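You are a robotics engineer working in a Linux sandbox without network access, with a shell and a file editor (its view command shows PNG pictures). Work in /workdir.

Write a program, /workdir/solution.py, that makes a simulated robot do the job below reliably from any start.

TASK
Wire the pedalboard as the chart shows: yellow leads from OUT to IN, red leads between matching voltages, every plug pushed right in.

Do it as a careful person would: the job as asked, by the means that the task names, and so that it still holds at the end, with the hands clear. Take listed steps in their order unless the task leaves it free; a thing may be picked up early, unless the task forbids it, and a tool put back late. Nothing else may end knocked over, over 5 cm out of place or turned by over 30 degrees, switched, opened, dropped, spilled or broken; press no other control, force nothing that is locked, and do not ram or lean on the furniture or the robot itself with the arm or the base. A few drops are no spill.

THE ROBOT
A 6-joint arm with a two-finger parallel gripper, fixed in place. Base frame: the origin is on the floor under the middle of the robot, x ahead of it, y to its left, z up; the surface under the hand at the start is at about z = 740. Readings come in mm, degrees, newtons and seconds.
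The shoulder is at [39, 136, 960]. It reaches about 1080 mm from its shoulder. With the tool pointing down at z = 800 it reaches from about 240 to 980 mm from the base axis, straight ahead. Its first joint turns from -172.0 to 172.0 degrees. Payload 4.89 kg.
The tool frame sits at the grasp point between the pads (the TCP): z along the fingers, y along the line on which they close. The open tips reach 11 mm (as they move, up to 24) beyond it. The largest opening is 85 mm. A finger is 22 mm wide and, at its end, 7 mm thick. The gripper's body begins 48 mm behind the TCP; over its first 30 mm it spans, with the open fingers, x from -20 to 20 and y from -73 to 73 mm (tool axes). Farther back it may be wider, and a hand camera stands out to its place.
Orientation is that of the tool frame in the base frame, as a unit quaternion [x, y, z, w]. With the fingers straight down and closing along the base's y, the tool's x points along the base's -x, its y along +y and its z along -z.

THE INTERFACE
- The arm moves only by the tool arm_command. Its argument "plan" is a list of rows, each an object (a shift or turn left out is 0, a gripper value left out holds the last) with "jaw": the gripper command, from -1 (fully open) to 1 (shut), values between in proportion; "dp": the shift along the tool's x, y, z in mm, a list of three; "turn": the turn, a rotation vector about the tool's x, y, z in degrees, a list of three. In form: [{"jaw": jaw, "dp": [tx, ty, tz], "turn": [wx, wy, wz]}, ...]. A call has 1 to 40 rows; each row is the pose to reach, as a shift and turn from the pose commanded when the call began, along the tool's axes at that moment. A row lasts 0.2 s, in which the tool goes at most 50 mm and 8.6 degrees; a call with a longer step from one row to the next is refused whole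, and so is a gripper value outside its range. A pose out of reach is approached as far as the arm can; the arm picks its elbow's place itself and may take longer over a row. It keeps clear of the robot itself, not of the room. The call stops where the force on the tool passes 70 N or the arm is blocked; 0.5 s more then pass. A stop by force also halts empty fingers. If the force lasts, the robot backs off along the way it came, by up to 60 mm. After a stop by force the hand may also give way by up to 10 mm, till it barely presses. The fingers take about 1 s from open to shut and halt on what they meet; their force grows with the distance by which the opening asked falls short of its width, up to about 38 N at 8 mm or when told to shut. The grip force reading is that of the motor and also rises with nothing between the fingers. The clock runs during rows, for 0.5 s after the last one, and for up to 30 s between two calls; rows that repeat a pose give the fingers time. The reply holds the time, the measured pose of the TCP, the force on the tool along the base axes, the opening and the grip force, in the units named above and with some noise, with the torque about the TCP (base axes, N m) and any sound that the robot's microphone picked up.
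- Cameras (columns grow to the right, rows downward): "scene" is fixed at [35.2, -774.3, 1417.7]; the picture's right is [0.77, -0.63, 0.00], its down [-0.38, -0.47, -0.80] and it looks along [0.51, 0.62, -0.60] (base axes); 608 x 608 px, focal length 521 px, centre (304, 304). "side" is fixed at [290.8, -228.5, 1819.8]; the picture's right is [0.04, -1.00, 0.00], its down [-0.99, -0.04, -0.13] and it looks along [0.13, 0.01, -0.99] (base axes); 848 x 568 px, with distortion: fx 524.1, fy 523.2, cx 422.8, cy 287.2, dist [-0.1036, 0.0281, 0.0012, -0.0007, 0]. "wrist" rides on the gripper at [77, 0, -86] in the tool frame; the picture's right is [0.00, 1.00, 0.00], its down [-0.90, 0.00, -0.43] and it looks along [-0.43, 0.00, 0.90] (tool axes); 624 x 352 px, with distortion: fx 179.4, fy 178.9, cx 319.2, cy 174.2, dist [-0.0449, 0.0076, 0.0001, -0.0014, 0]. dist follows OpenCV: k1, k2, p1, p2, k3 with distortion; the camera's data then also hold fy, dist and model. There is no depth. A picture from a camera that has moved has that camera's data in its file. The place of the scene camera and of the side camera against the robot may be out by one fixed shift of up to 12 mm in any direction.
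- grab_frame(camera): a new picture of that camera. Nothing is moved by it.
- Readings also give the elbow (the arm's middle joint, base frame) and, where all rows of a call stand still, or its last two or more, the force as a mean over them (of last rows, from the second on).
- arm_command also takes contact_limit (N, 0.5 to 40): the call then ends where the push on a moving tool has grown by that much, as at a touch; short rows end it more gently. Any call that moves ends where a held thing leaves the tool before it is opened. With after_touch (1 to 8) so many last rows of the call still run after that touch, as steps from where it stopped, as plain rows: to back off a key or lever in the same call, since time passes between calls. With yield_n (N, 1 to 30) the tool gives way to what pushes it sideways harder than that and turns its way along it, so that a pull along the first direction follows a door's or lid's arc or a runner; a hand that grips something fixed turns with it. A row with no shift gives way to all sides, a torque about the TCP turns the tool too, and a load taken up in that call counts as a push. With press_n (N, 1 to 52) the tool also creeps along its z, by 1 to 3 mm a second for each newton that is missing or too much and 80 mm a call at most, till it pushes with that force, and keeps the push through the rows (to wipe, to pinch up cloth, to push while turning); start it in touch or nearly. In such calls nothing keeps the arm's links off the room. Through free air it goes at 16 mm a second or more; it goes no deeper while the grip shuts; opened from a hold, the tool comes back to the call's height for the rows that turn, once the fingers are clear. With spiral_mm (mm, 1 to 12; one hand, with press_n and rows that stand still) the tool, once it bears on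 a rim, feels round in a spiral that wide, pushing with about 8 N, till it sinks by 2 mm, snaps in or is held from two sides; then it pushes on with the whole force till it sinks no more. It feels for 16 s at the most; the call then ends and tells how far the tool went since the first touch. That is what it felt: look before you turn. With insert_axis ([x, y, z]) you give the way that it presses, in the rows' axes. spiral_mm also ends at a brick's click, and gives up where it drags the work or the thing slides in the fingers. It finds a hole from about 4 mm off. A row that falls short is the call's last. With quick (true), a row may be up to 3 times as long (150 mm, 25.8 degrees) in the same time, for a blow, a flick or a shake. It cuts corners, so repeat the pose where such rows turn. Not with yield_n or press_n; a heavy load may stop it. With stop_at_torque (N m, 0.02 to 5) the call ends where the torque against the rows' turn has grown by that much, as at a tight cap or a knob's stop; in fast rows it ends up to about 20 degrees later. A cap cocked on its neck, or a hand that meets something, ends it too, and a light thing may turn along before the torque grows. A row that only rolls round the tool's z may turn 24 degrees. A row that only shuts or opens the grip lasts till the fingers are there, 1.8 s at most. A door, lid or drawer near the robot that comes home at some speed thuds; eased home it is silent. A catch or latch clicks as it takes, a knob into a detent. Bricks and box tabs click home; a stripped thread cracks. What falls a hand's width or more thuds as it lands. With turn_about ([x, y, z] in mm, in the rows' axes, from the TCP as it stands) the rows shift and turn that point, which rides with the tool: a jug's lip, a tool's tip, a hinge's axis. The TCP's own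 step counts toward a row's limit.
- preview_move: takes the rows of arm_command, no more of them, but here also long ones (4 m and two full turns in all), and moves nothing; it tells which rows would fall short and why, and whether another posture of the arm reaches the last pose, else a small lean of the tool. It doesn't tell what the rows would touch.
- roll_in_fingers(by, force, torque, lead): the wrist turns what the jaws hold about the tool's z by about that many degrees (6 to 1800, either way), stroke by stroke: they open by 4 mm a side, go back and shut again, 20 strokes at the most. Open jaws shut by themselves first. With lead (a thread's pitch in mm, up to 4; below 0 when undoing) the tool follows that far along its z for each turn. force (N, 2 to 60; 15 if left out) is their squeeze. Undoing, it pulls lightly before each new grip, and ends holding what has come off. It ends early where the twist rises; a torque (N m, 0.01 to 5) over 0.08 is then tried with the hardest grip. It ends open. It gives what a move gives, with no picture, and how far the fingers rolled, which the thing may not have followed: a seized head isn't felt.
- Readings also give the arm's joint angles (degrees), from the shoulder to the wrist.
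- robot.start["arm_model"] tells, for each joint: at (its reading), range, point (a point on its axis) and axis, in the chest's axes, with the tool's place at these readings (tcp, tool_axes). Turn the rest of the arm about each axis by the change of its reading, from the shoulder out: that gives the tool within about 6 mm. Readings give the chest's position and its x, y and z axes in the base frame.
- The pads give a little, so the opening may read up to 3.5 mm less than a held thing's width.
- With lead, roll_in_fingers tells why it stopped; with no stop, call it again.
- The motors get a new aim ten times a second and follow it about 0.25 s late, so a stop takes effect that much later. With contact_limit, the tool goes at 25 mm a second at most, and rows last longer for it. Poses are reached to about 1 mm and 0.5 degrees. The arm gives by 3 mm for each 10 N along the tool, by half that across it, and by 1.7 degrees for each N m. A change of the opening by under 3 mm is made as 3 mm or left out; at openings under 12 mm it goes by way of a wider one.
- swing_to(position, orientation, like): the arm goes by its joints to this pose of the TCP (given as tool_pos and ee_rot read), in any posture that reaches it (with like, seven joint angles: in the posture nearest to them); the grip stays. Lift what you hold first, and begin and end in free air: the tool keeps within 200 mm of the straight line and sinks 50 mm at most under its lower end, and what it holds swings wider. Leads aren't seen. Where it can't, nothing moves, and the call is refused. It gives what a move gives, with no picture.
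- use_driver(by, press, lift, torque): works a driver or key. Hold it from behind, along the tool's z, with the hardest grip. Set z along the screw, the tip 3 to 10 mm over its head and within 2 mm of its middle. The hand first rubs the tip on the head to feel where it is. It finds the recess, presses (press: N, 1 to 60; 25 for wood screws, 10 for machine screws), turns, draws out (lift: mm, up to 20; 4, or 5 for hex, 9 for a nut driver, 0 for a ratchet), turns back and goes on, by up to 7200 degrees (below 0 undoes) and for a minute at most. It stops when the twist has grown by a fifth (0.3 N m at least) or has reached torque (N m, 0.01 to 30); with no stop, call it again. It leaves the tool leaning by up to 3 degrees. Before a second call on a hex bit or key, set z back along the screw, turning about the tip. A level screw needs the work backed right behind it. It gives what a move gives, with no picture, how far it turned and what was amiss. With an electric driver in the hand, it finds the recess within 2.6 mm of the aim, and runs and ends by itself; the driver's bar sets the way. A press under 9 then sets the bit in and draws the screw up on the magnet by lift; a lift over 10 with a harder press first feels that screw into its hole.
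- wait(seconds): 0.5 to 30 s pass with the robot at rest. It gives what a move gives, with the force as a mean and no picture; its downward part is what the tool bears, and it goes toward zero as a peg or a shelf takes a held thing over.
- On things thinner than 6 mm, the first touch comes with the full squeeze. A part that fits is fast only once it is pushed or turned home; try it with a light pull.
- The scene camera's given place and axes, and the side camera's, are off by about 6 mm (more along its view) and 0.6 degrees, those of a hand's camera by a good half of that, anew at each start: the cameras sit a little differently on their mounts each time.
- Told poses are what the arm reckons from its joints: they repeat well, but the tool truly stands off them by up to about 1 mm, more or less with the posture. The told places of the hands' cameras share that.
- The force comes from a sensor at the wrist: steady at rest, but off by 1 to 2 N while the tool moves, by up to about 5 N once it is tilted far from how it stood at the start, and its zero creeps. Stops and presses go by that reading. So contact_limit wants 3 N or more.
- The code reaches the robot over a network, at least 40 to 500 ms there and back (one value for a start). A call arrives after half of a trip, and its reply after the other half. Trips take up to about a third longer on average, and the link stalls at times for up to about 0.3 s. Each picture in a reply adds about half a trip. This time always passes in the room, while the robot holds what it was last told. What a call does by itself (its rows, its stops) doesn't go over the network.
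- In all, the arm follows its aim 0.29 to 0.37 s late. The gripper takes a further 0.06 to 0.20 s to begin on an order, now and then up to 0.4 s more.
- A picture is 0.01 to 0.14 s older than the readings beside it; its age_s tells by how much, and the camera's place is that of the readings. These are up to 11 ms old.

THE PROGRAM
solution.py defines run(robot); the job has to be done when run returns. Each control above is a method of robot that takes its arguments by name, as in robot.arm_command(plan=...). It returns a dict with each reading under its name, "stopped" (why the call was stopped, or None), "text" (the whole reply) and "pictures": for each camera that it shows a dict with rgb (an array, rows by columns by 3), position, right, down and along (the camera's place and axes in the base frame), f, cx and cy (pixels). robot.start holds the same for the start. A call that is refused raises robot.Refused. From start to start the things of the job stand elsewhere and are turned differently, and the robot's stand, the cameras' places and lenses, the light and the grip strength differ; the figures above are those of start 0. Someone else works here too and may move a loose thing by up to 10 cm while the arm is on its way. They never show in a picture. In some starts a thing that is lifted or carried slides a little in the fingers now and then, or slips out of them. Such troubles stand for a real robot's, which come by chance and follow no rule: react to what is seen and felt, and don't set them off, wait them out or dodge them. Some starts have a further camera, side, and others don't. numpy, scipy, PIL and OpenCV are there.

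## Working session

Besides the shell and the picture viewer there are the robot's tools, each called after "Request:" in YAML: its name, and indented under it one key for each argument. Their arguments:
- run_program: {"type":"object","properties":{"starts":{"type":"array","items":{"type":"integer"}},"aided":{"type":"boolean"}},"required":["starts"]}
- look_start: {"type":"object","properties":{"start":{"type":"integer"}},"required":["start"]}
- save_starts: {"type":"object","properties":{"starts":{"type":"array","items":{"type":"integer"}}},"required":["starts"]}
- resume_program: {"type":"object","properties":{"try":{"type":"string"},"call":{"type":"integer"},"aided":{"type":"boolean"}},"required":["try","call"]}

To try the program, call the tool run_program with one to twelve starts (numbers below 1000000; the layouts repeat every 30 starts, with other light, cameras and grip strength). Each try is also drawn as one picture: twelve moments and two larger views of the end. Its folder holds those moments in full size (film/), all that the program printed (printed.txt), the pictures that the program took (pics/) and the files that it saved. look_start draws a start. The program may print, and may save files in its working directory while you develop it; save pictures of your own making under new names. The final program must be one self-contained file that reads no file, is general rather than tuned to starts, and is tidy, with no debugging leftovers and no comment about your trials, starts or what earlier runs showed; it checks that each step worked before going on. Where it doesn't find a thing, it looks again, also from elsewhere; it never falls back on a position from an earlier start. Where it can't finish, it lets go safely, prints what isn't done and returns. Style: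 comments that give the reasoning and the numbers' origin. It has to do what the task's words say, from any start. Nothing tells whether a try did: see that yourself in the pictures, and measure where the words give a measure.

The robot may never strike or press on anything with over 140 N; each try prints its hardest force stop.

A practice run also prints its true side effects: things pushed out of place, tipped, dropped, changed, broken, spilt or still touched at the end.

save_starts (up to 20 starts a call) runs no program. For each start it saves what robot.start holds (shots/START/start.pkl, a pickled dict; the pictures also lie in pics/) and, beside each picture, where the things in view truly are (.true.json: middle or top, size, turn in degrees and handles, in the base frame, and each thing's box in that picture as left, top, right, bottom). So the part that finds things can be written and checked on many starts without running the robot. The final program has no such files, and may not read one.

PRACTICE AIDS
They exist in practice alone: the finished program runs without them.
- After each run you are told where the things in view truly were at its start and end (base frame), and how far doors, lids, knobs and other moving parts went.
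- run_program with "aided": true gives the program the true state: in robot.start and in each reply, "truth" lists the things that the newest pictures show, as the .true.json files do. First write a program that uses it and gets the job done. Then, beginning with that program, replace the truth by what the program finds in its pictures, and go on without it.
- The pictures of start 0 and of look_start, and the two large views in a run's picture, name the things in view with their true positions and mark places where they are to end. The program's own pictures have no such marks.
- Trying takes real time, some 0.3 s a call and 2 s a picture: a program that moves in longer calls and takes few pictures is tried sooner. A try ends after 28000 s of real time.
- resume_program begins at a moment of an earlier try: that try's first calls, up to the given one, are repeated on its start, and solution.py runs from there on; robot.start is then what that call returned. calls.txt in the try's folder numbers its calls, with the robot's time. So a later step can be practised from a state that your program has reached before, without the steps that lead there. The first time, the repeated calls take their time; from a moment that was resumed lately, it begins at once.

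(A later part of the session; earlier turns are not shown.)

View /workdir/v/a.jpg

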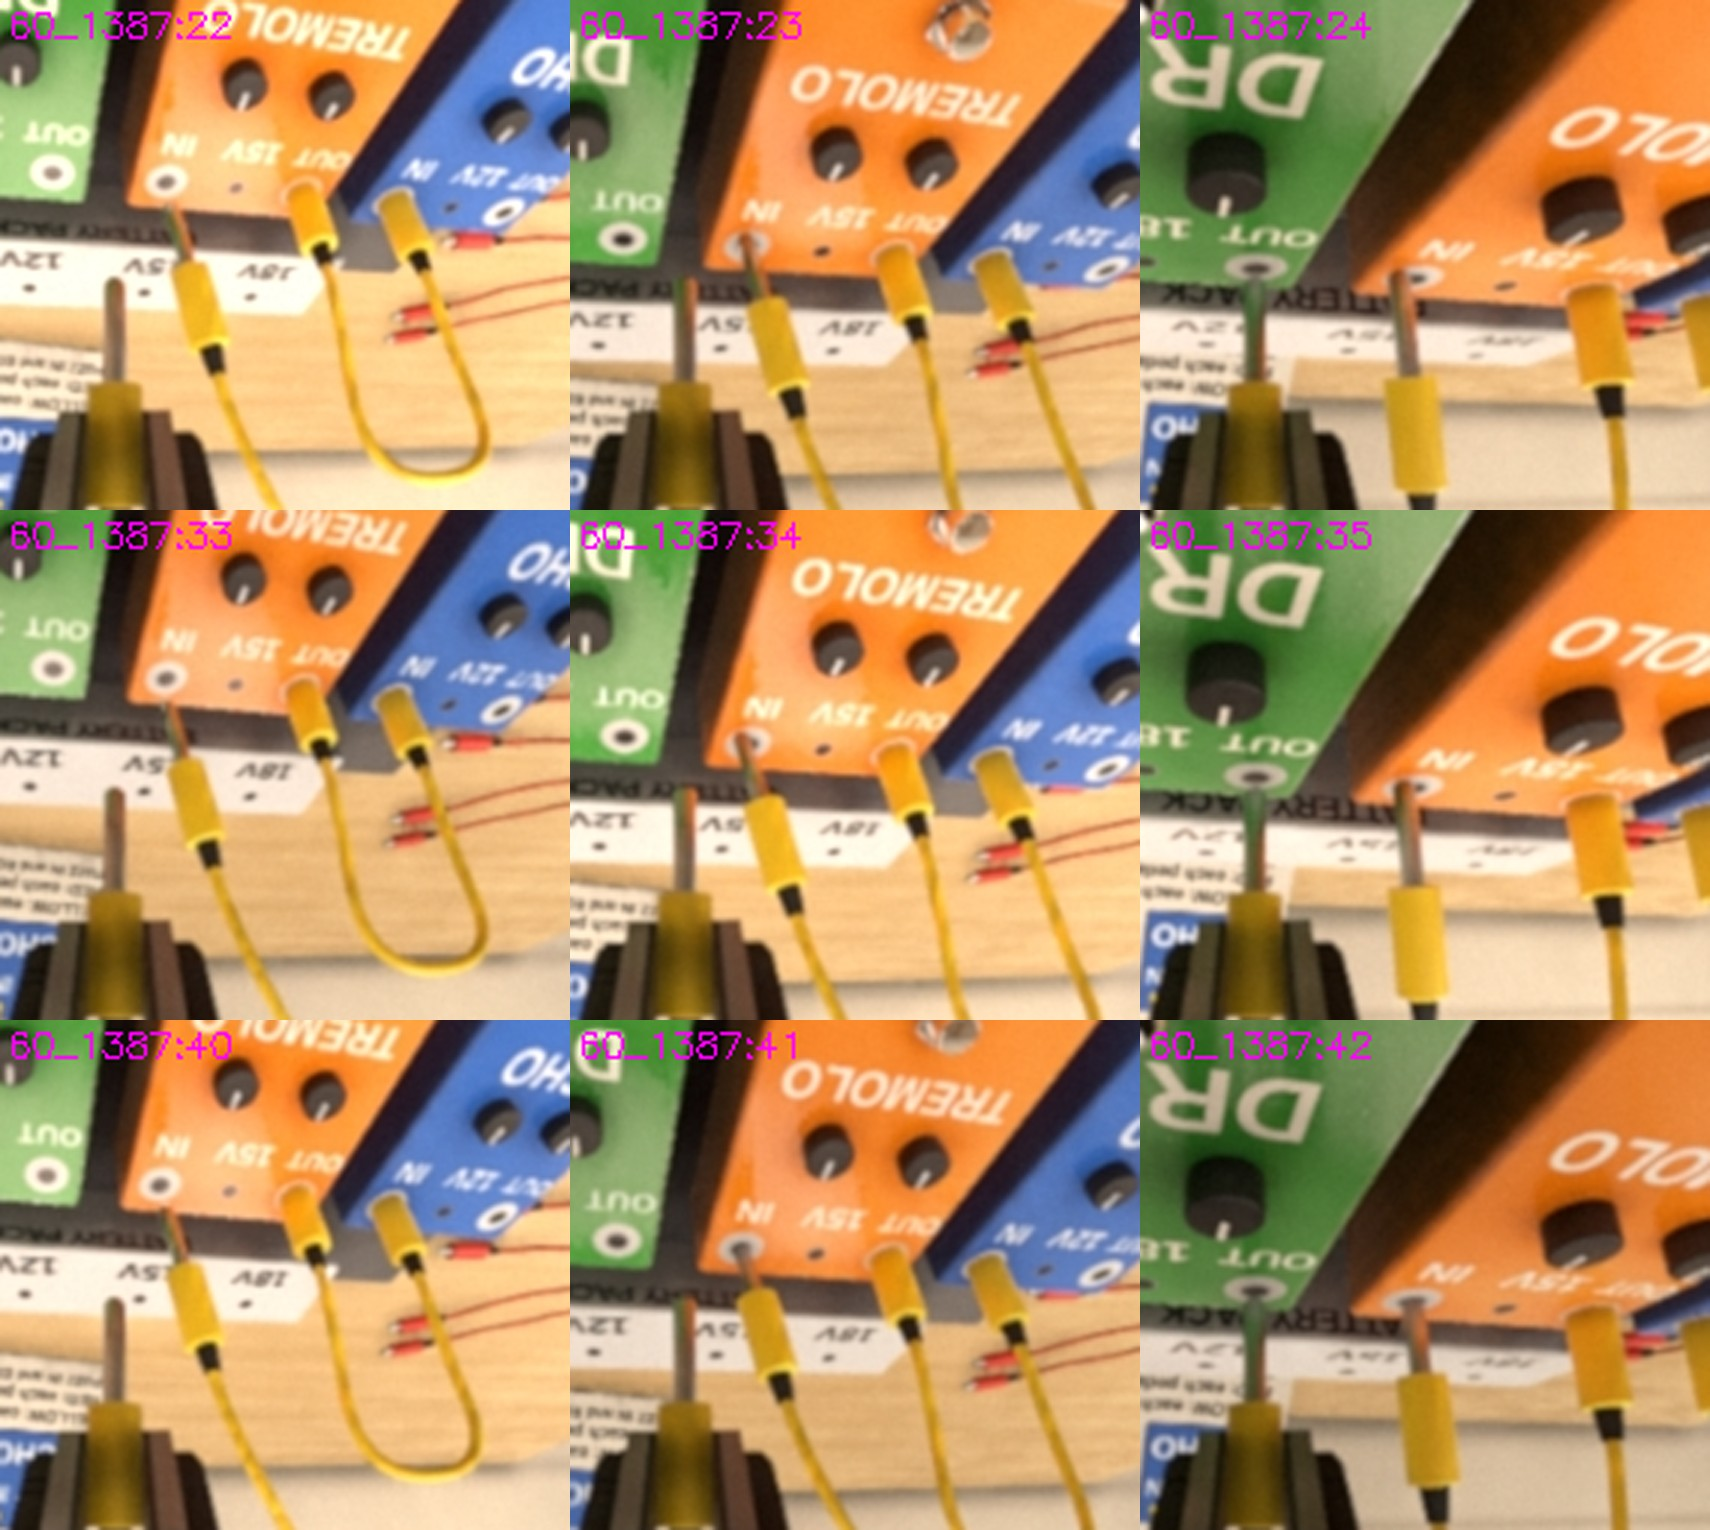

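```bash
cd /workdir && ls && wc -l src/* && cat build.sh && cp -r src src_v16
```

```text
__pycache__
boards.pkl
build.sh
cam.py
d_body.py
d_cont.py
d_force.py
d_hop.py
d_lay.py
d_none.py
d_res.py
d_roll.py
d_seat.py
d_survey.py
d_x.py
d_x1362.py
dl.py
drops.pkl
drops2.pkl
e1.py
e2.py
e3.py
e4.py
e5.py
e6.py
ed.py
ev.py
fin.py
fp.py
holds.pkl
ks.py
laydev.npy
leads.pkl
lg.py
lib0.py
lint.py
m.py
m2.py
m3.py
m4.py
mkres.py
mkres2.py
mont.py
o0.txt
o1.txt
pics
pre.py
pre104.py
pre1213.py
pre1371.py
pre1387.py
pre2.py
pre25.py
pre68.py
pre81.py
pre95.py
r_1353.py
r_1362.py
runs
sc.py
shots
solution.py
solution_v14.py
src
src_v1
src_v10
src_v11
src_v12
src_v13
src_v13b
src_v14
src_v15
src_v2
src_v3
src_v4
src_v5
src_v6
src_v7
src_v9
st.sh
start0
t1.py
t10.py
t11.py
t12.py
t13.py
t14.py
t15.py
t16.py
t17.py
t18.py
t19.py
t2.py
t20.py
t21.py
t22.py
t23.py
t24.py
t25.py
t26.py
t27.py
t28.py
t29.py
t3.py
t30.py
t31.py
t32.py
t33.py
t34.py
t35.py
t36.py
t37.py
t38.py
t38b.py
t39.py
t4.py
t40.py
t41.py
t42.py
t43.py
t44.py
t45.py
t46.py
t47.py
t48.py
t49.py
t5.py
t50.py
t51.py
t52.py
t53.py
t54.py
t55.py
t56.py
t57.py
t6.py
t60.py
t61.py
t62.py
t63.py
t64.py
t65.py
t66.py
t67.py
t68.py
t7.py
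t8.py
t9.py
v
v_fp.png
   108 src/00_head.py
   230 src/10_board.py
   342 src/20_plugs.py
   245 src/30_model.py
   395 src/35_plan.py
   108 src/40_arm.py
   967 src/50_job.py
    35 src/dev.py
  2430 total
#!/bin/bash
# build.sh [driver]  : dev build ; build.sh final : without DEV lines
cd /workdir
if [ "$1" = final ]; then cat src/[0-9]*.py | grep -v '# DEV$' > solution.py
else cat src/[0-9]*.py src/dev.py $1 > solution.py; fi
python3 -m py_compile solution.py
run 056 (v15 dev; 1365 1366 1368 1371 1375 1378 1383 1385 1387 1392 1393 1394): 9/12; 1371 caught, 1385 18V free end, 1387 twisted yellow
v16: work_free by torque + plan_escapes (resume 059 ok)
```

```bash
cd /workdir && cat src/50_job.py
```

```text
# ---------------------------------------------------------------------------------------------
# Looking for things.
# ---------------------------------------------------------------------------------------------
# From 15 N on a cord drags the board. The force reading drifts by up to 5 N as the hand tilts.
TUG = 7.0               # N; the cord of a held plug has caught
SNAG = 12.0             # N; the hand has run into a cord
LOOP_REACH = 150.0      # so far the fingertips get from a finished power lead that hangs on the hand


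class Lookout:
    """Moves the arm about and finds the board and the plugs."""

    def __init__(self, robot):
        self.arm = Arm(robot)
        self.room = None
        self.held = None        # the plug between the fingers, in the tool frame
        self.started = set()    # sockets in which a plug was left standing, not yet right in
        self.loose = []         # the free plugs that were last seen on the table
        self.free_ends = {}     # socket of a lead that is half plugged in: where its other plug was left
        self.turned = []        # where the present lead's free end has been laid to turn it
        self.scans = []         # views of the table, the newest last
        self.put = None         # the plug that was last put down, and a bonus for taking it again
        self.wary = 0           # on how many more routes the hand feels its way throughout

    def check(self, whole):
        """After a move: it has to have run to its end, and the plug has to be held still."""
        if self.held and self.arm.width < 2 * self.held.kind.radius - 4:
            self.held = None
            raise Setback('the plug slipped out of the fingers')
        if not whole:
            raise Setback(f'a move ended early ({self.arm.reading["stopped"]})')

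    def move(self, *poses, **options):
        self.check(self.arm.move(*poses, **options))

    def travel(self, goal, anchor=None, hang=0.0, skip=(), via=(), settle=1):
        self.arm.resync()
        start, load = self.arm.pose, self.held and Load(self.held, anchor, hang)
        corners = plan_route(self.room, start, goal, max(self.arm.opening, 12.0), load, skip, via)
        if not corners:
            raise Setback('no free route')
        # Each corner is given twice, for the arm to catch up; a hanging plug wants a gentle pace.
        way = [start, *[corner for corner in corners[:-1] for _ in range(2)], *[goal] * (1 + settle)]
        positions, rots = interpolate(way, 30.0 if self.held else 45.0)
        # Among loops of cord the hand feels its way, until none of them can hang on it any more.
        entered = np.maximum.accumulate(self.room.tangle(positions, rots) + self.room.tangle(*start) > 0)
        among = entered & (self.room.tangle(positions, rots, LOOP_REACH) > 0) | (self.wary > 0)
        self.wary -= 1
        for rows in np.split(np.arange(len(among)), np.flatnonzero(np.diff(among)) + 1):
            if not among[rows[0]]:
                self.check(self.arm.follow(positions[rows], rots[rows]))
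            elif not self.arm.follow(positions[rows], rots[rows], contact_limit=SNAG):
                self.wary = 3
                self.retrace(way)
                if not self.held:
                    self.work_free()
                raise Setback('the hand has run into a cord')

    def retrace(self, way):
        """From where the tool has stopped on a way, back to its beginning."""
        positions, rots = interpolate([way[0], *way], 20.0)
        here = np.argmin(np.linalg.norm(positions - self.arm.pose[0], axis=1)
                         + 50 * np.linalg.norm(rots - self.arm.pose[1], axis=(1, 2)))
        self.move(*list(zip(positions, rots))[here::-1], settle=1)

    def work_free(self):
        """Takes the empty hand up out of the loops of cord. If one holds it down, the torque tells
        on which side it is hooked, and the hand slips out of it."""
        arm, room = self.arm, self.room
        start = arm.pose
        way = [start, raised(room, start)]
        if room.tangle(*start, LOOP_REACH) <= 0 or not np.isfinite(route_cost(room, way, arm.opening)):
            return
        if arm.move(way[1], step=20.0, contact_limit=TUG):
            return
        taut = np.array(arm.reading['torque'])
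        self.retrace(way)
        side = np.cross(taut - arm.reading['torque'], UP)
        for hook in sorted(HOOKS, key=lambda hook: -unit(start[1] @ hook * (1, 1, 0)) @ side):
            for way in plan_escapes(room, start, hook, arm.opening)[:2]:
                log('FREE', hook, side, hand_angles(*way[2]).round(), room.board.to_local(way[2][0]).round())  # DEV
                # Leg by leg, as the force reading drifts with the hand's tilt.
                if all(arm.move(pose, step=20.0, contact_limit=TUG) for pose in way[1:]):
                    return
                arm.look('scene')  # DEV
                self.retrace(way)
        raise Caught('the hand is caught in a cord')

    def back_off(self, *shifts):
        """Moves the empty hand away from what it has let go of, without tearing at any cord."""
        start = self.arm.pose
        way = [shifted(start, shift) for shift in shifts]
        if not self.arm.move(*way, step=20.0, contact_limit=TUG):
            self.retrace([shifted(start, 12 * UP), *way])       # the fingers just clear of a boot
            self.work_free()

    def look_at(self, target, distance, wish, earlier=()):
        """The view that scores most by wish(sights), at least 25 degrees off the earlier views."""
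        def score(sights):
            same = [sights @ unit(target - view.position) > np.cos(np.radians(25)) for view in earlier]
            return wish(sights) - 5.0 * np.sum(same, 0)

        pose = plan_view(self.room, target, distance, self.arm.opening, self.arm.pose, score)
        if pose is None:
            raise Setback('no viewpoint')
        self.travel(pose)
        return self.arm.look()

    def look_down_at(self, target, distance, earlier=()):
        return self.look_at(target, distance, lambda sights: -3 * sights[:, 2], earlier)

    def look_across(self, plug, earlier):
        """A close view from the side that adds most to an earlier view of the plug."""
        before = unit(plug.middle - earlier.position)
        return self.look_at(plug.middle, 150.0, lambda sights: 1.5 * np.abs(np.cross(sights, plug.axis) @ before),
                            [earlier])

    def locate_board(self):
        """Finds the board and the chart, and calibrates the hand camera on the board's sockets."""
        arm = self.arm
        views = [arm.view(picture, camera) for camera, picture in arm.robot.start['pictures'].items()]
        lookouts = [(np.array([480.0, y, 1100.0]), hand_rotation(180.0, -20.0)) for y in (-100, 150, -350)]
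        for lookout in lookouts:
            board, quality = find_board(views)
            if quality > 0.55:
                self.room = Room(board, find_chart(views, board)[0])
                close = []
                # From the front, the right, steeply and the left: u, v, distance, azimuth, pitch.
                for u, v, distance, azimuth, pitch in ((0, 20, 230, 180, 10), (70, 10, 190, 115, 25),
                                                       (0, 10, 175, 180, -25), (-70, 10, 190, 245, 25)):
                    pose = viewpoint(board.to_base([u, v, 0]), distance, board.facing + azimuth, pitch)
                    with suppress(Setback):
                        self.travel(pose)
                        close.append(arm.look())
                board, correction, sightings, misfit = calibrate(close, board)
                log('CAL', board.origin.round(1), round(board.facing, 1), correction.round(1), sightings, round(misfit, 2))  # DEV
                if sightings >= 20 and misfit < 0.4:
                    self.room.board, arm.correction = board, correction
                    arm.gains = white_balance(close, board)
                    return
            arm.shift(max(1100.0 - arm.pose[0][2], 0.0) * UP)
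            arm.move(lookout, settle=1)
            views = [arm.look(), arm.look('scene')]
        raise Setback('the pedalboard was not found')

    def relocate_board(self):
        """Follows a board that has been pushed, by the jacks at its two ends, which stay open."""
        room, ends = self.room, ('ECHO OUT', 'FUZZ IN')
        views = [self.look_down_at(room.board.socket(name), 260.0) for name in ends]
        x, y, z = room.board.origin
        span = np.arange(-120.0, 121.0, 12.0)
        rough = find_pattern(views, board_pattern(), z, x + span, y + span, room.board.facing + span[::2] / 5)[0]
        names = [name for name in SOCKETS if name not in room.seated and name not in self.started]
        # The colours alone place it up to 10 mm off. Where sockets say no better, it has stayed.
        guesses = [room.board, *(Frame(rough.origin + by, rough.facing) for by in grid((0, -8, 8), (0, -8, 8), (0,)))]
        board, agreeing = max((follow_board(views, guess, names) for guess in guesses), key=lambda fit: fit[1])
        log('BOARD AT', (board.origin - room.board.origin).round(1), round(board.facing - room.board.facing, 2), agreeing, (rough.origin - board.origin).round(1))  # DEV
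        if agreeing >= 2 and max(np.linalg.norm(board.socket(name) - room.board.socket(name)) for name in ends) > 1.5:
            room.board = board

    def scan_table(self, kind, u, v):
        """Looks down at this part of the table: {each plug that lies there: its views}."""
        board, height = self.room.board, kind.radius - BOARD_HEIGHT
        view = self.look_down_at(board.to_base([u, v, height]), 240.0)
        self.scans = [*self.scans[-7:], view]
        points = board.to_base(box_points((u - 190, v - 190, height), (u + 190, v + 190, height), 2.5))
        points = points[self.room.distance(points) > 3]
        plugs = [plug for plug in find_plugs([view], kind, points, True) if self.in_plain_sight(view, plug)]
        log('SCAN', kind.colour, round(u), round(v), [show(self.room, p) for p in plugs])  # DEV
        return {plug: [view] for plug in plugs}

    def in_plain_sight(self, view, plug):
        """False for what is seen on the board or the chart, and only seems to lie on the table."""
        line = plug.middle + np.linspace(0.03, 0.9, 40)[:, None] * (view.position - plug.middle)
        return self.room.distance(line).min() > 0

    def scan_board(self, kind, u, v):
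        """The same for a part of the board, where a plug may lie or lean any way, so it takes two views."""
        room, views = self.room, []
        for _ in range(2):
            views.append(self.look_down_at(room.board.to_base([u, v, 10]), 235.0, views))
        points = room.board.to_base(box_points((u - 120, v - 120, -58), (u + 120, v + 120, 60), 3.5))
        points = points[blob_response(views, kind, points) > 0.2]
        plugs = [plug for plug in find_plugs(views, kind, points[room.distance(points) > 3], False, 4)
                 if room.distance(plug.middle[None])[0] > 2
                 and all(np.linalg.norm((plug.middle - room.board.socket(name))[:2]) > 11 for name in room.seated)]
        log('BOARD', kind.colour, round(u), round(v), [show(room, p) for p in plugs])  # DEV
        return {plug: views for plug in plugs}

    def scan(self, kind, u, v):
        return (self.scan_board if abs(u) < 215 and abs(v) < 110 else self.scan_table)(kind, u, v)

    def find_lead(self, kind, name, count):
        """Of count leads that are not plugged in anywhere, the plug that is easiest to take to
        this socket, and its views."""
        side = 1 if kind is YELLOW else -1
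        # First on the side of the board where this colour is kept, then on it, and all round it.
        places = [(side * u, v) for u, v in (
            (340, -40), (340, 130), (290, -200), (300, 260), (500, 60), (470, -130), (130, 0), (-130, 0), (0, 0),
            (110, -190), (-110, -190), (130, 200), (-130, 200), (-340, -40), (-340, 130), (-290, -200))]
        known = [plug.middle for plug in self.loose if plug.kind is kind]
        last, bonus = self.put if self.put and self.put[0].kind is kind else (None, 0.0)
        recent = ([last.middle] if last else []) + ([np.mean(known, 0)] if known else [])
        found = {}
        for index, place in enumerate([*(self.room.board.to_local(point)[:2] for point in recent), *places]):
            with suppress(Setback):
                seen = self.scan(kind, *place)
                found.update({plug: views for plug, views in seen.items() if plug.quality > 0.65
                              and all(apart(plug, other) for other in found) and not self.maybe_tied(plug, seen)})
            if len(found) >= 2 * count or (found and index > len(recent)):
                self.loose, choices = list(found), {}
                for plug, views in found.items():
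                    grasp = plan_grasp(self.room, plug, name, self.others(plug), views)
                    # The rearmost red ones go first, which clears the table where free ends are laid.
                    rear = 0.03 * self.room.board.to_local(plug.middle)[1] * (kind is RED)
                    if grasp:
                        choices[plug] = grasp.score + 25 * min(plug.quality, 1.0) + rear + 50 * grasp.direct
                    elif index and (plan_spreading(self.room, plug, self.others(plug), views)
                                    or plan_sliding(self.room, plug, self.others(plug))):
                        choices[plug] = min(self.room.distance(plug.middle[None])[0], 40.0) - 200
                if choices and last:
                    nearest = min(found, key=lambda plug: np.linalg.norm(plug.middle - last.middle))
                    if nearest in choices and np.linalg.norm(nearest.middle - last.middle) < 50:
                        choices[nearest] += bonus
                if choices:
                    plug = max(choices, key=choices.get)
                    return plug, found[plug]
        raise Setback(f'no free {kind.colour} lead was found')

    def maybe_tied(self, plug, seen):
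        """Whether this plug could be the free end of a lead that is half plugged in. That may lie
        well off the place where it was left, but has no other plug of those seen at its side."""
        alone = not any(paired(plug, other) for other in seen)
        return any(not apart(plug, end) or alone and np.linalg.norm(plug.middle - end.middle) < 120
                   for end in self.free_ends.values())

    def find_free_end(self, first, second):
        """The other plug of the lead that is in the first socket, and its views."""
        room, kind = self.room, self.room.seated[first]
        guess = self.free_ends.get(first) or room.plug_in(second, kind).moved(20 * UP)
        anchor = room.plug_in(first, kind).tail
        u = SOCKETS[first][0]
        around = [(u, 0), (u - 90, 30), (u + 90, 30), (np.copysign(300, u), 0), (u, 190), (u, -170)]
        # The plugs of other leads lie where they lay.
< truncated lines 245-685 >
...ket along a way. If that fails, or what is
        done with it there, it is laid back where it was: dropped, it could fall out of reach."""
        try:
            for pose in way[1:]:        # leg by leg, as the force reading drifts with the hand's tilt
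                whole = self.arm.move(pose, step=20.0, contact_limit=TUG)
                if not whole:
                    self.room.barred.append(pose)
                self.check(whole)
            yield
        except Setback:
            if self.held:
                self.retrace([shifted(way[0], 3 * UP), *way[1:]])
                self.leave_free_end(first)
            raise

    def plug_in_free_end(self, way, first, name, lean):
        with self.leading(way, first):
            self.move(way[-1], settle=2)
            self.check_hold()
            self.plug_in(name, lean)

    # ----------------------------------------------------------------------------- patch leads
    def find_partner(self, view):
        """The other plug of the patch lead that is held upright. It hangs beside it, pin down."""
        held, rot = self.held.to_base(self.arm.measured), self.arm.measured[1]
        # The cord keeps it 20 to 45 mm to the side; what is farther off stands in the next pedal.
        places = grid(np.arange(-55, 56, 2.5), np.arange(-110, 16, 2.5))
        places = places[np.abs(places[:, 0]) > 17]
        points = held.middle - 8 * unit(rot[:, 0] * (1, 1, 0)) + places[:, :1] * rot[:, 1] + places[:, 1:] * UP
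        points = points[np.argsort(-blob_response([view], YELLOW, points))[:150]]
        tilts = np.radians(np.arange(-40, 41, 8))[:, None]
        middles, tried = np.broadcast_arrays(points[:, None], np.sin(tilts) * rot[:, 1] - np.cos(tilts) * UP)
        scores = plug_quality([view], YELLOW, middles, tried)
        best = np.unravel_index(np.argmax(scores), scores.shape)
        partner = fit_plug([view], Plug(YELLOW, middles[best], tried[best]), np.eye(3), rot[:, 1][None], 0.1)
        return fit_hanging(view, partner) if partner.quality >= 0.55 else None

    def see_partner(self, shifts, slants):
        """The hanging plug. Its slant is noted, and the shift of the held one's tip."""
        view = self.check_hold()
        shifts.append(tip_shift(view, self.held.to_base(self.arm.measured)))
        partner = self.find_partner(view)
        if partner is None:
            raise Setback("the lead's other plug is not in sight")
        slants.append(np.degrees(np.cross(UP, fit_hanging(view, partner, 0.1).axis)))
        return partner

    def follow_tip(self, shifts):
        """The stiff cord can turn the held plug between the pads, which are 20 mm behind its face.
        A sighting of the shiny pin can be false, so it takes several to count."""
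        held, shift = self.held, np.median(shifts)
        log('TIP', np.round(shifts, 1))  # DEV
        if shift > 2.0:
            pivot = held.face - 20 * held.axis
            axis = unit(held.tip + min(shift, 7.0) * axes(held.axis, CAMERA - held.tip)[:, 0] - pivot)
            self.held = Plug(YELLOW, pivot + (20 - YELLOW.barrel / 2) * axis, axis)

    def start_patch(self, pair):
        """Lets the hanging plug of a patch lead drop into its socket, then plugs in the one held.

        Set down anywhere else, the stiff cord would push it over, often in between two pedals.
        """
        arm, board = self.arm, self.room.board
        middle = (board.socket(pair[0]) + board.socket(pair[1])) / 2
        front = board.facing + 180.0
        self.carry_lead(upright_pose(self.held, middle + 145 * UP, self.lean_at(pair[0], front)), 4)
        shifts = [0.0]
        partner = self.see_partner(shifts, []).to_tool(arm.measured)
        side = np.sign(arm.measured[1] @ partner.middle @ board.u)
        name, other = pair if side > 0 else pair[::-1]
        lean = self.lean_at(name, front - 10 * side)
        socket, aim, swing = board.socket(other), board.socket(other) + 15 * UP, np.zeros(3)
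        for _ in range(8):
            rot = plan_swing(self.room, self.held, partner, socket - 20 * UP, self.over(name, lean, 0.0)[1], swing)
            above, slants = (aim - rot @ partner.tip, rot), []
            for _ in range(5):
                # It follows a hop better than a small step. Its swing takes ten rows to die away.
                self.move(shifted(above, 40 * UP), above, step=21.0, settle=10)
                partner = self.see_partner(shifts, slants)
                error, partner = aim - partner.tip, partner.to_tool(arm.measured)
                if np.linalg.norm(error[:2]) < 1.3:
                    break
                above = shifted(above, error)
            drop = min(35 - error[2], self.pin_offset(name)[2] - HOVER)
            self.move(shifted(arm.pose, -drop * UP), step=18.0, settle=3)
            view = arm.look()
            landed, held = self.find_partner(view), self.held
            self.follow_tip(shifts)
            hover = self.over(name, lean, HOVER)
            self.move((np.append(hover[0][:2], arm.pose[0][2]), hover[1]), hover, step=8.0, settle=10)
            if self.standing_in(self.check_hold(), other, YELLOW, LEANS):
                self.started.add(other)
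                self.plug_in(name, lean)
                return
            slant = np.median(slants, 0)
            log('SLANT', (np.array(slants) @ board.rot)[:, :2].round().tolist(), (swing @ board.rot).round())  # DEV
            if np.linalg.norm(slant) > 13 and np.linalg.norm(swing) < 25:
                # A twisted cord holds it too much aslant for the jack, which the hand makes up for.
                swing, aim = swing + slant, socket + 15 * UP
                swing *= min(30 / np.linalg.norm(swing), 1.0)
            elif landed:    # its tip was on the pedal, which tells its distance better than its size
                sight = landed.tip - view.position
                miss = view.position + sight * (socket[2] - view.position[2]) / sight[2] - socket
                log('MISS', (miss @ board.rot).round(1))  # DEV
                aim = aim - miss * min(0.8, 4.0 / np.linalg.norm(miss))
            self.move(shifted(arm.pose, 75 * UP), step=15.0)
            self.held = held
        raise Setback(f'the hanging plug did not drop into {other}')

    def finish_patch(self, first, name):
        """For a second plug that has not stayed in its jack."""
        arm, room, board = self.arm, self.room, self.room.board
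        front = board.facing + 180.0
        plug, direct = self.pick(*self.find_free_end(first, name), name, front, (name,))
        lean = self.lean_at(name, front)
        lifted = shifted(arm.pose, max(board.origin[2] + 2 * HOVER - plug.tip[2], 5.0) * UP)
        corners = plan_route(room, lifted, self.over(name, lean, HOVER), 14.0,
                             Load(self.held, room.plug_in(first, YELLOW).tail), (name,))
        if not direct or not corners:
            raise Setback('no way from the free end to its socket')
        self.plug_in_free_end([arm.pose, lifted, *corners], first, name, lean)

    # ----------------------------------------------------------------------------- power leads
    def start_feed(self, name, second):
        """Plugs in the held end of a power lead, and on the way lays the other on the table.

        Left to hang, that end would drop between the pedals and the pack, out of the fingers' reach.
        """
        plan = plan_laying(self.room, name, second, [*self.loose, *self.free_ends.values()], self.held)
        if plan is None:
            raise Setback('no room to lay a free end')
        laid, lean, way = plan
        log('LAY', show(self.room, laid))  # DEV
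        self.carry_lead(way[0], 4)
        self.move(*way[1:], step=20.0, settle=2)
        self.check_hold()
        self.free_ends[name] = laid
        # Coming down aslant, the camera may slip under an earlier lead. The same way leads out again.
        self.plug_in(name, lean, [30 * UP, 30 * UP + way[-3][0] - way[-2][0]])

    def finish_feed(self, first, name):
        """Plugs in the free end. If it can't be taken the right way as it lies, it is turned first."""
        arm, room, board = self.arm, self.room, self.room.board
        anchor = room.plug_in(first, RED).tail
        for _ in range(3):
            plug, direct = self.pick(*self.find_free_end(first, name), name)
            lifted = shifted(arm.pose, 60 * UP + 15 * unit((anchor - plug.tail) * (1, 1, 0)))
            lean = direct and plan_lean(room, self.held, name, azimuth_of(board.socket(name) - anchor), 75)
            hover = lean and self.over(name, lean.azimuth, HOVER)
            corners = lean and plan_carry(room, lifted, hover, Load(self.held, anchor),
                                          name not in OUTLETS and room.tangle(*hover) > 0)
            if corners:
                self.plug_in_free_end([arm.pose, lifted, *corners], first, name, lean.azimuth)
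                return
            lifted = shifted(arm.pose, 30 * UP)
            way = plan_turning(room, first, name, self.loose, self.held, lifted, self.turned)
            if way is None:
                break
            with self.leading([arm.pose, lifted, *way[:-1]], first), suppress(Setback):
                self.ease_to(way[-1])       # a plug that has turned in the fingers touches early
            self.leave_free_end(first)
            self.turned.append(self.free_ends[first])
            log('TURNED', show(room, self.free_ends[first]))  # DEV
        raise Setback('the free end cannot be taken the right way round')

    # ----------------------------------------------------------------------------- the whole
    def missing(self, pairs=PATCHES + FEEDS):
        return [pair for pair in pairs if not all(name in self.room.seated for name in pair)]

    def wire(self, kind, pair):
        """Does what is left to do for one pair of sockets."""
        seated = self.room.seated
        self.arm.opening = work_opening(kind)
        if not any(name in seated or name in self.started for name in pair):
            if pair[0] in self.free_ends:       # a lead that has come out again lies in the way, so it goes first
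                self.put = self.free_ends.pop(pair[0]), 100.0
            self.take_lead(kind, pair[0], len(self.missing(PATCHES if kind is YELLOW else FEEDS)))
            if kind is YELLOW:
                self.start_patch(pair)
            else:
                self.start_feed(*pair)
        for name in pair:
            if name in self.started:
                self.push_standing(name, kind)
        first, second = sorted(pair, key=lambda name: name not in seated)
        if first not in seated:
            raise Setback('the lead has come out again')
        if second not in seated:
            (self.finish_patch if kind is YELLOW else self.finish_feed)(first, second)
        self.free_ends.pop(first, None)
        self.turned.clear()

    def recover(self, pair):
        """After a setback: empties the hand, lifts it clear and sees whether the board has moved."""
        if self.held and not any(name in self.room.seated for name in pair):
            self.started -= set(pair)
            with suppress(Setback):
                # By its other plug, a lead that hung badly may hang well.
                self.put_down(pair[0], -70.0)
        with suppress(Setback):
            if self.arm.opening < work_opening(RED):
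                self.let_go()
            self.relocate_board()

    def heights(self, view):
        """How far above their home the plugs stand that this view shows well: {socket: mm}."""
        found = {}
        for name, kind in self.room.seated.items():
            home = self.room.plug_in(name, kind)
            sight = home.middle - view.position
            plug = np.linalg.norm(sight) < 250 and unit(sight)[2] > -0.88 and self.standing_in(view, name, kind)
            if plug:
                found[name] = (plug.middle - home.middle)[2]
        return found

    def inspect(self):
        """Looks at all plugs again, as a pull on a cord may have loosened one since it went in."""
        room, lowest = self.room, {}
        for name in list(room.seated):
            # From the free side of its row, and slanted enough to show its height.
            toward, views = unit(room.board.v * (-1 if name in OUTLETS else 1) - 1.2 * UP), []
            for _ in range(2):
                if lowest.get(name, np.inf) > LOOSE:
                    with suppress(Setback):
                        views.append(self.look_at(room.board.socket(name) + 25 * UP, 210.0,
                                                  lambda sights: 4 * sights @ toward, views))
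                        for other, height in self.heights(views[-1]).items():
                            lowest[other] = min(height, lowest.get(other, np.inf))
            log('INSPECT', name, lowest.get(name), len(views))  # DEV
            if lowest.get(name, 0.0) > LOOSE:
                try:
                    self.push_standing(name, room.seated[name])
                except Setback:
                    self.let_go()
            elif name not in lowest and views and all(spot_sockets(view, room.board, [name], 2) for view in views):
                barrel = room.board.socket(name) + np.linspace(6, 22, 5)[:, None] * UP
                if clutter(views, barrel).mean() < 0.5:
                    del room.seated[name]

    def wire_all(self):
        for _ in range(ROUNDS):
            self.room.barred.clear()
            for pair in self.missing():
                for _ in range(TRIES):
                    if self.arm.reading['time'] > PATIENCE:
                        return
                    try:
                        self.wire(YELLOW if pair in PATCHES else RED, pair)
                        break
                    except Setback as setback:
                        log('SETBACK', pair, setback)  # DEV
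                        print(f'Setback with the lead between {pair[0]} and {pair[1]}: {setback}.')
                        self.arm.look()  # DEV
                        self.recover(pair)
            self.inspect()
            if not self.missing():
                return

    def withdraw(self):
        """Takes the empty hand up and away from the work."""
        try:
            self.travel((self.room.board.to_base([0, -120, 260]), hand_rotation(180.0, 0.0)))
        except Setback:
            self.back_off(raised(self.room, self.arm.pose)[0] - self.arm.pose[0])


def run(robot):
    job = Job(robot)
    try:
        job.locate_board()
    except Setback as setback:
        print(f'Nothing is wired: {setback}.')
        return
    try:
        job.wire_all()
        job.withdraw()
    except (Caught, Setback) as trouble:
        print(f'Stopped: {trouble}.')
    job.arm.look()  # DEV
    for first, second in job.missing():
        print(f'Not done: the lead between {first} and {second}.')
    if not job.missing():
        print('All seven leads are plugged in.')
```

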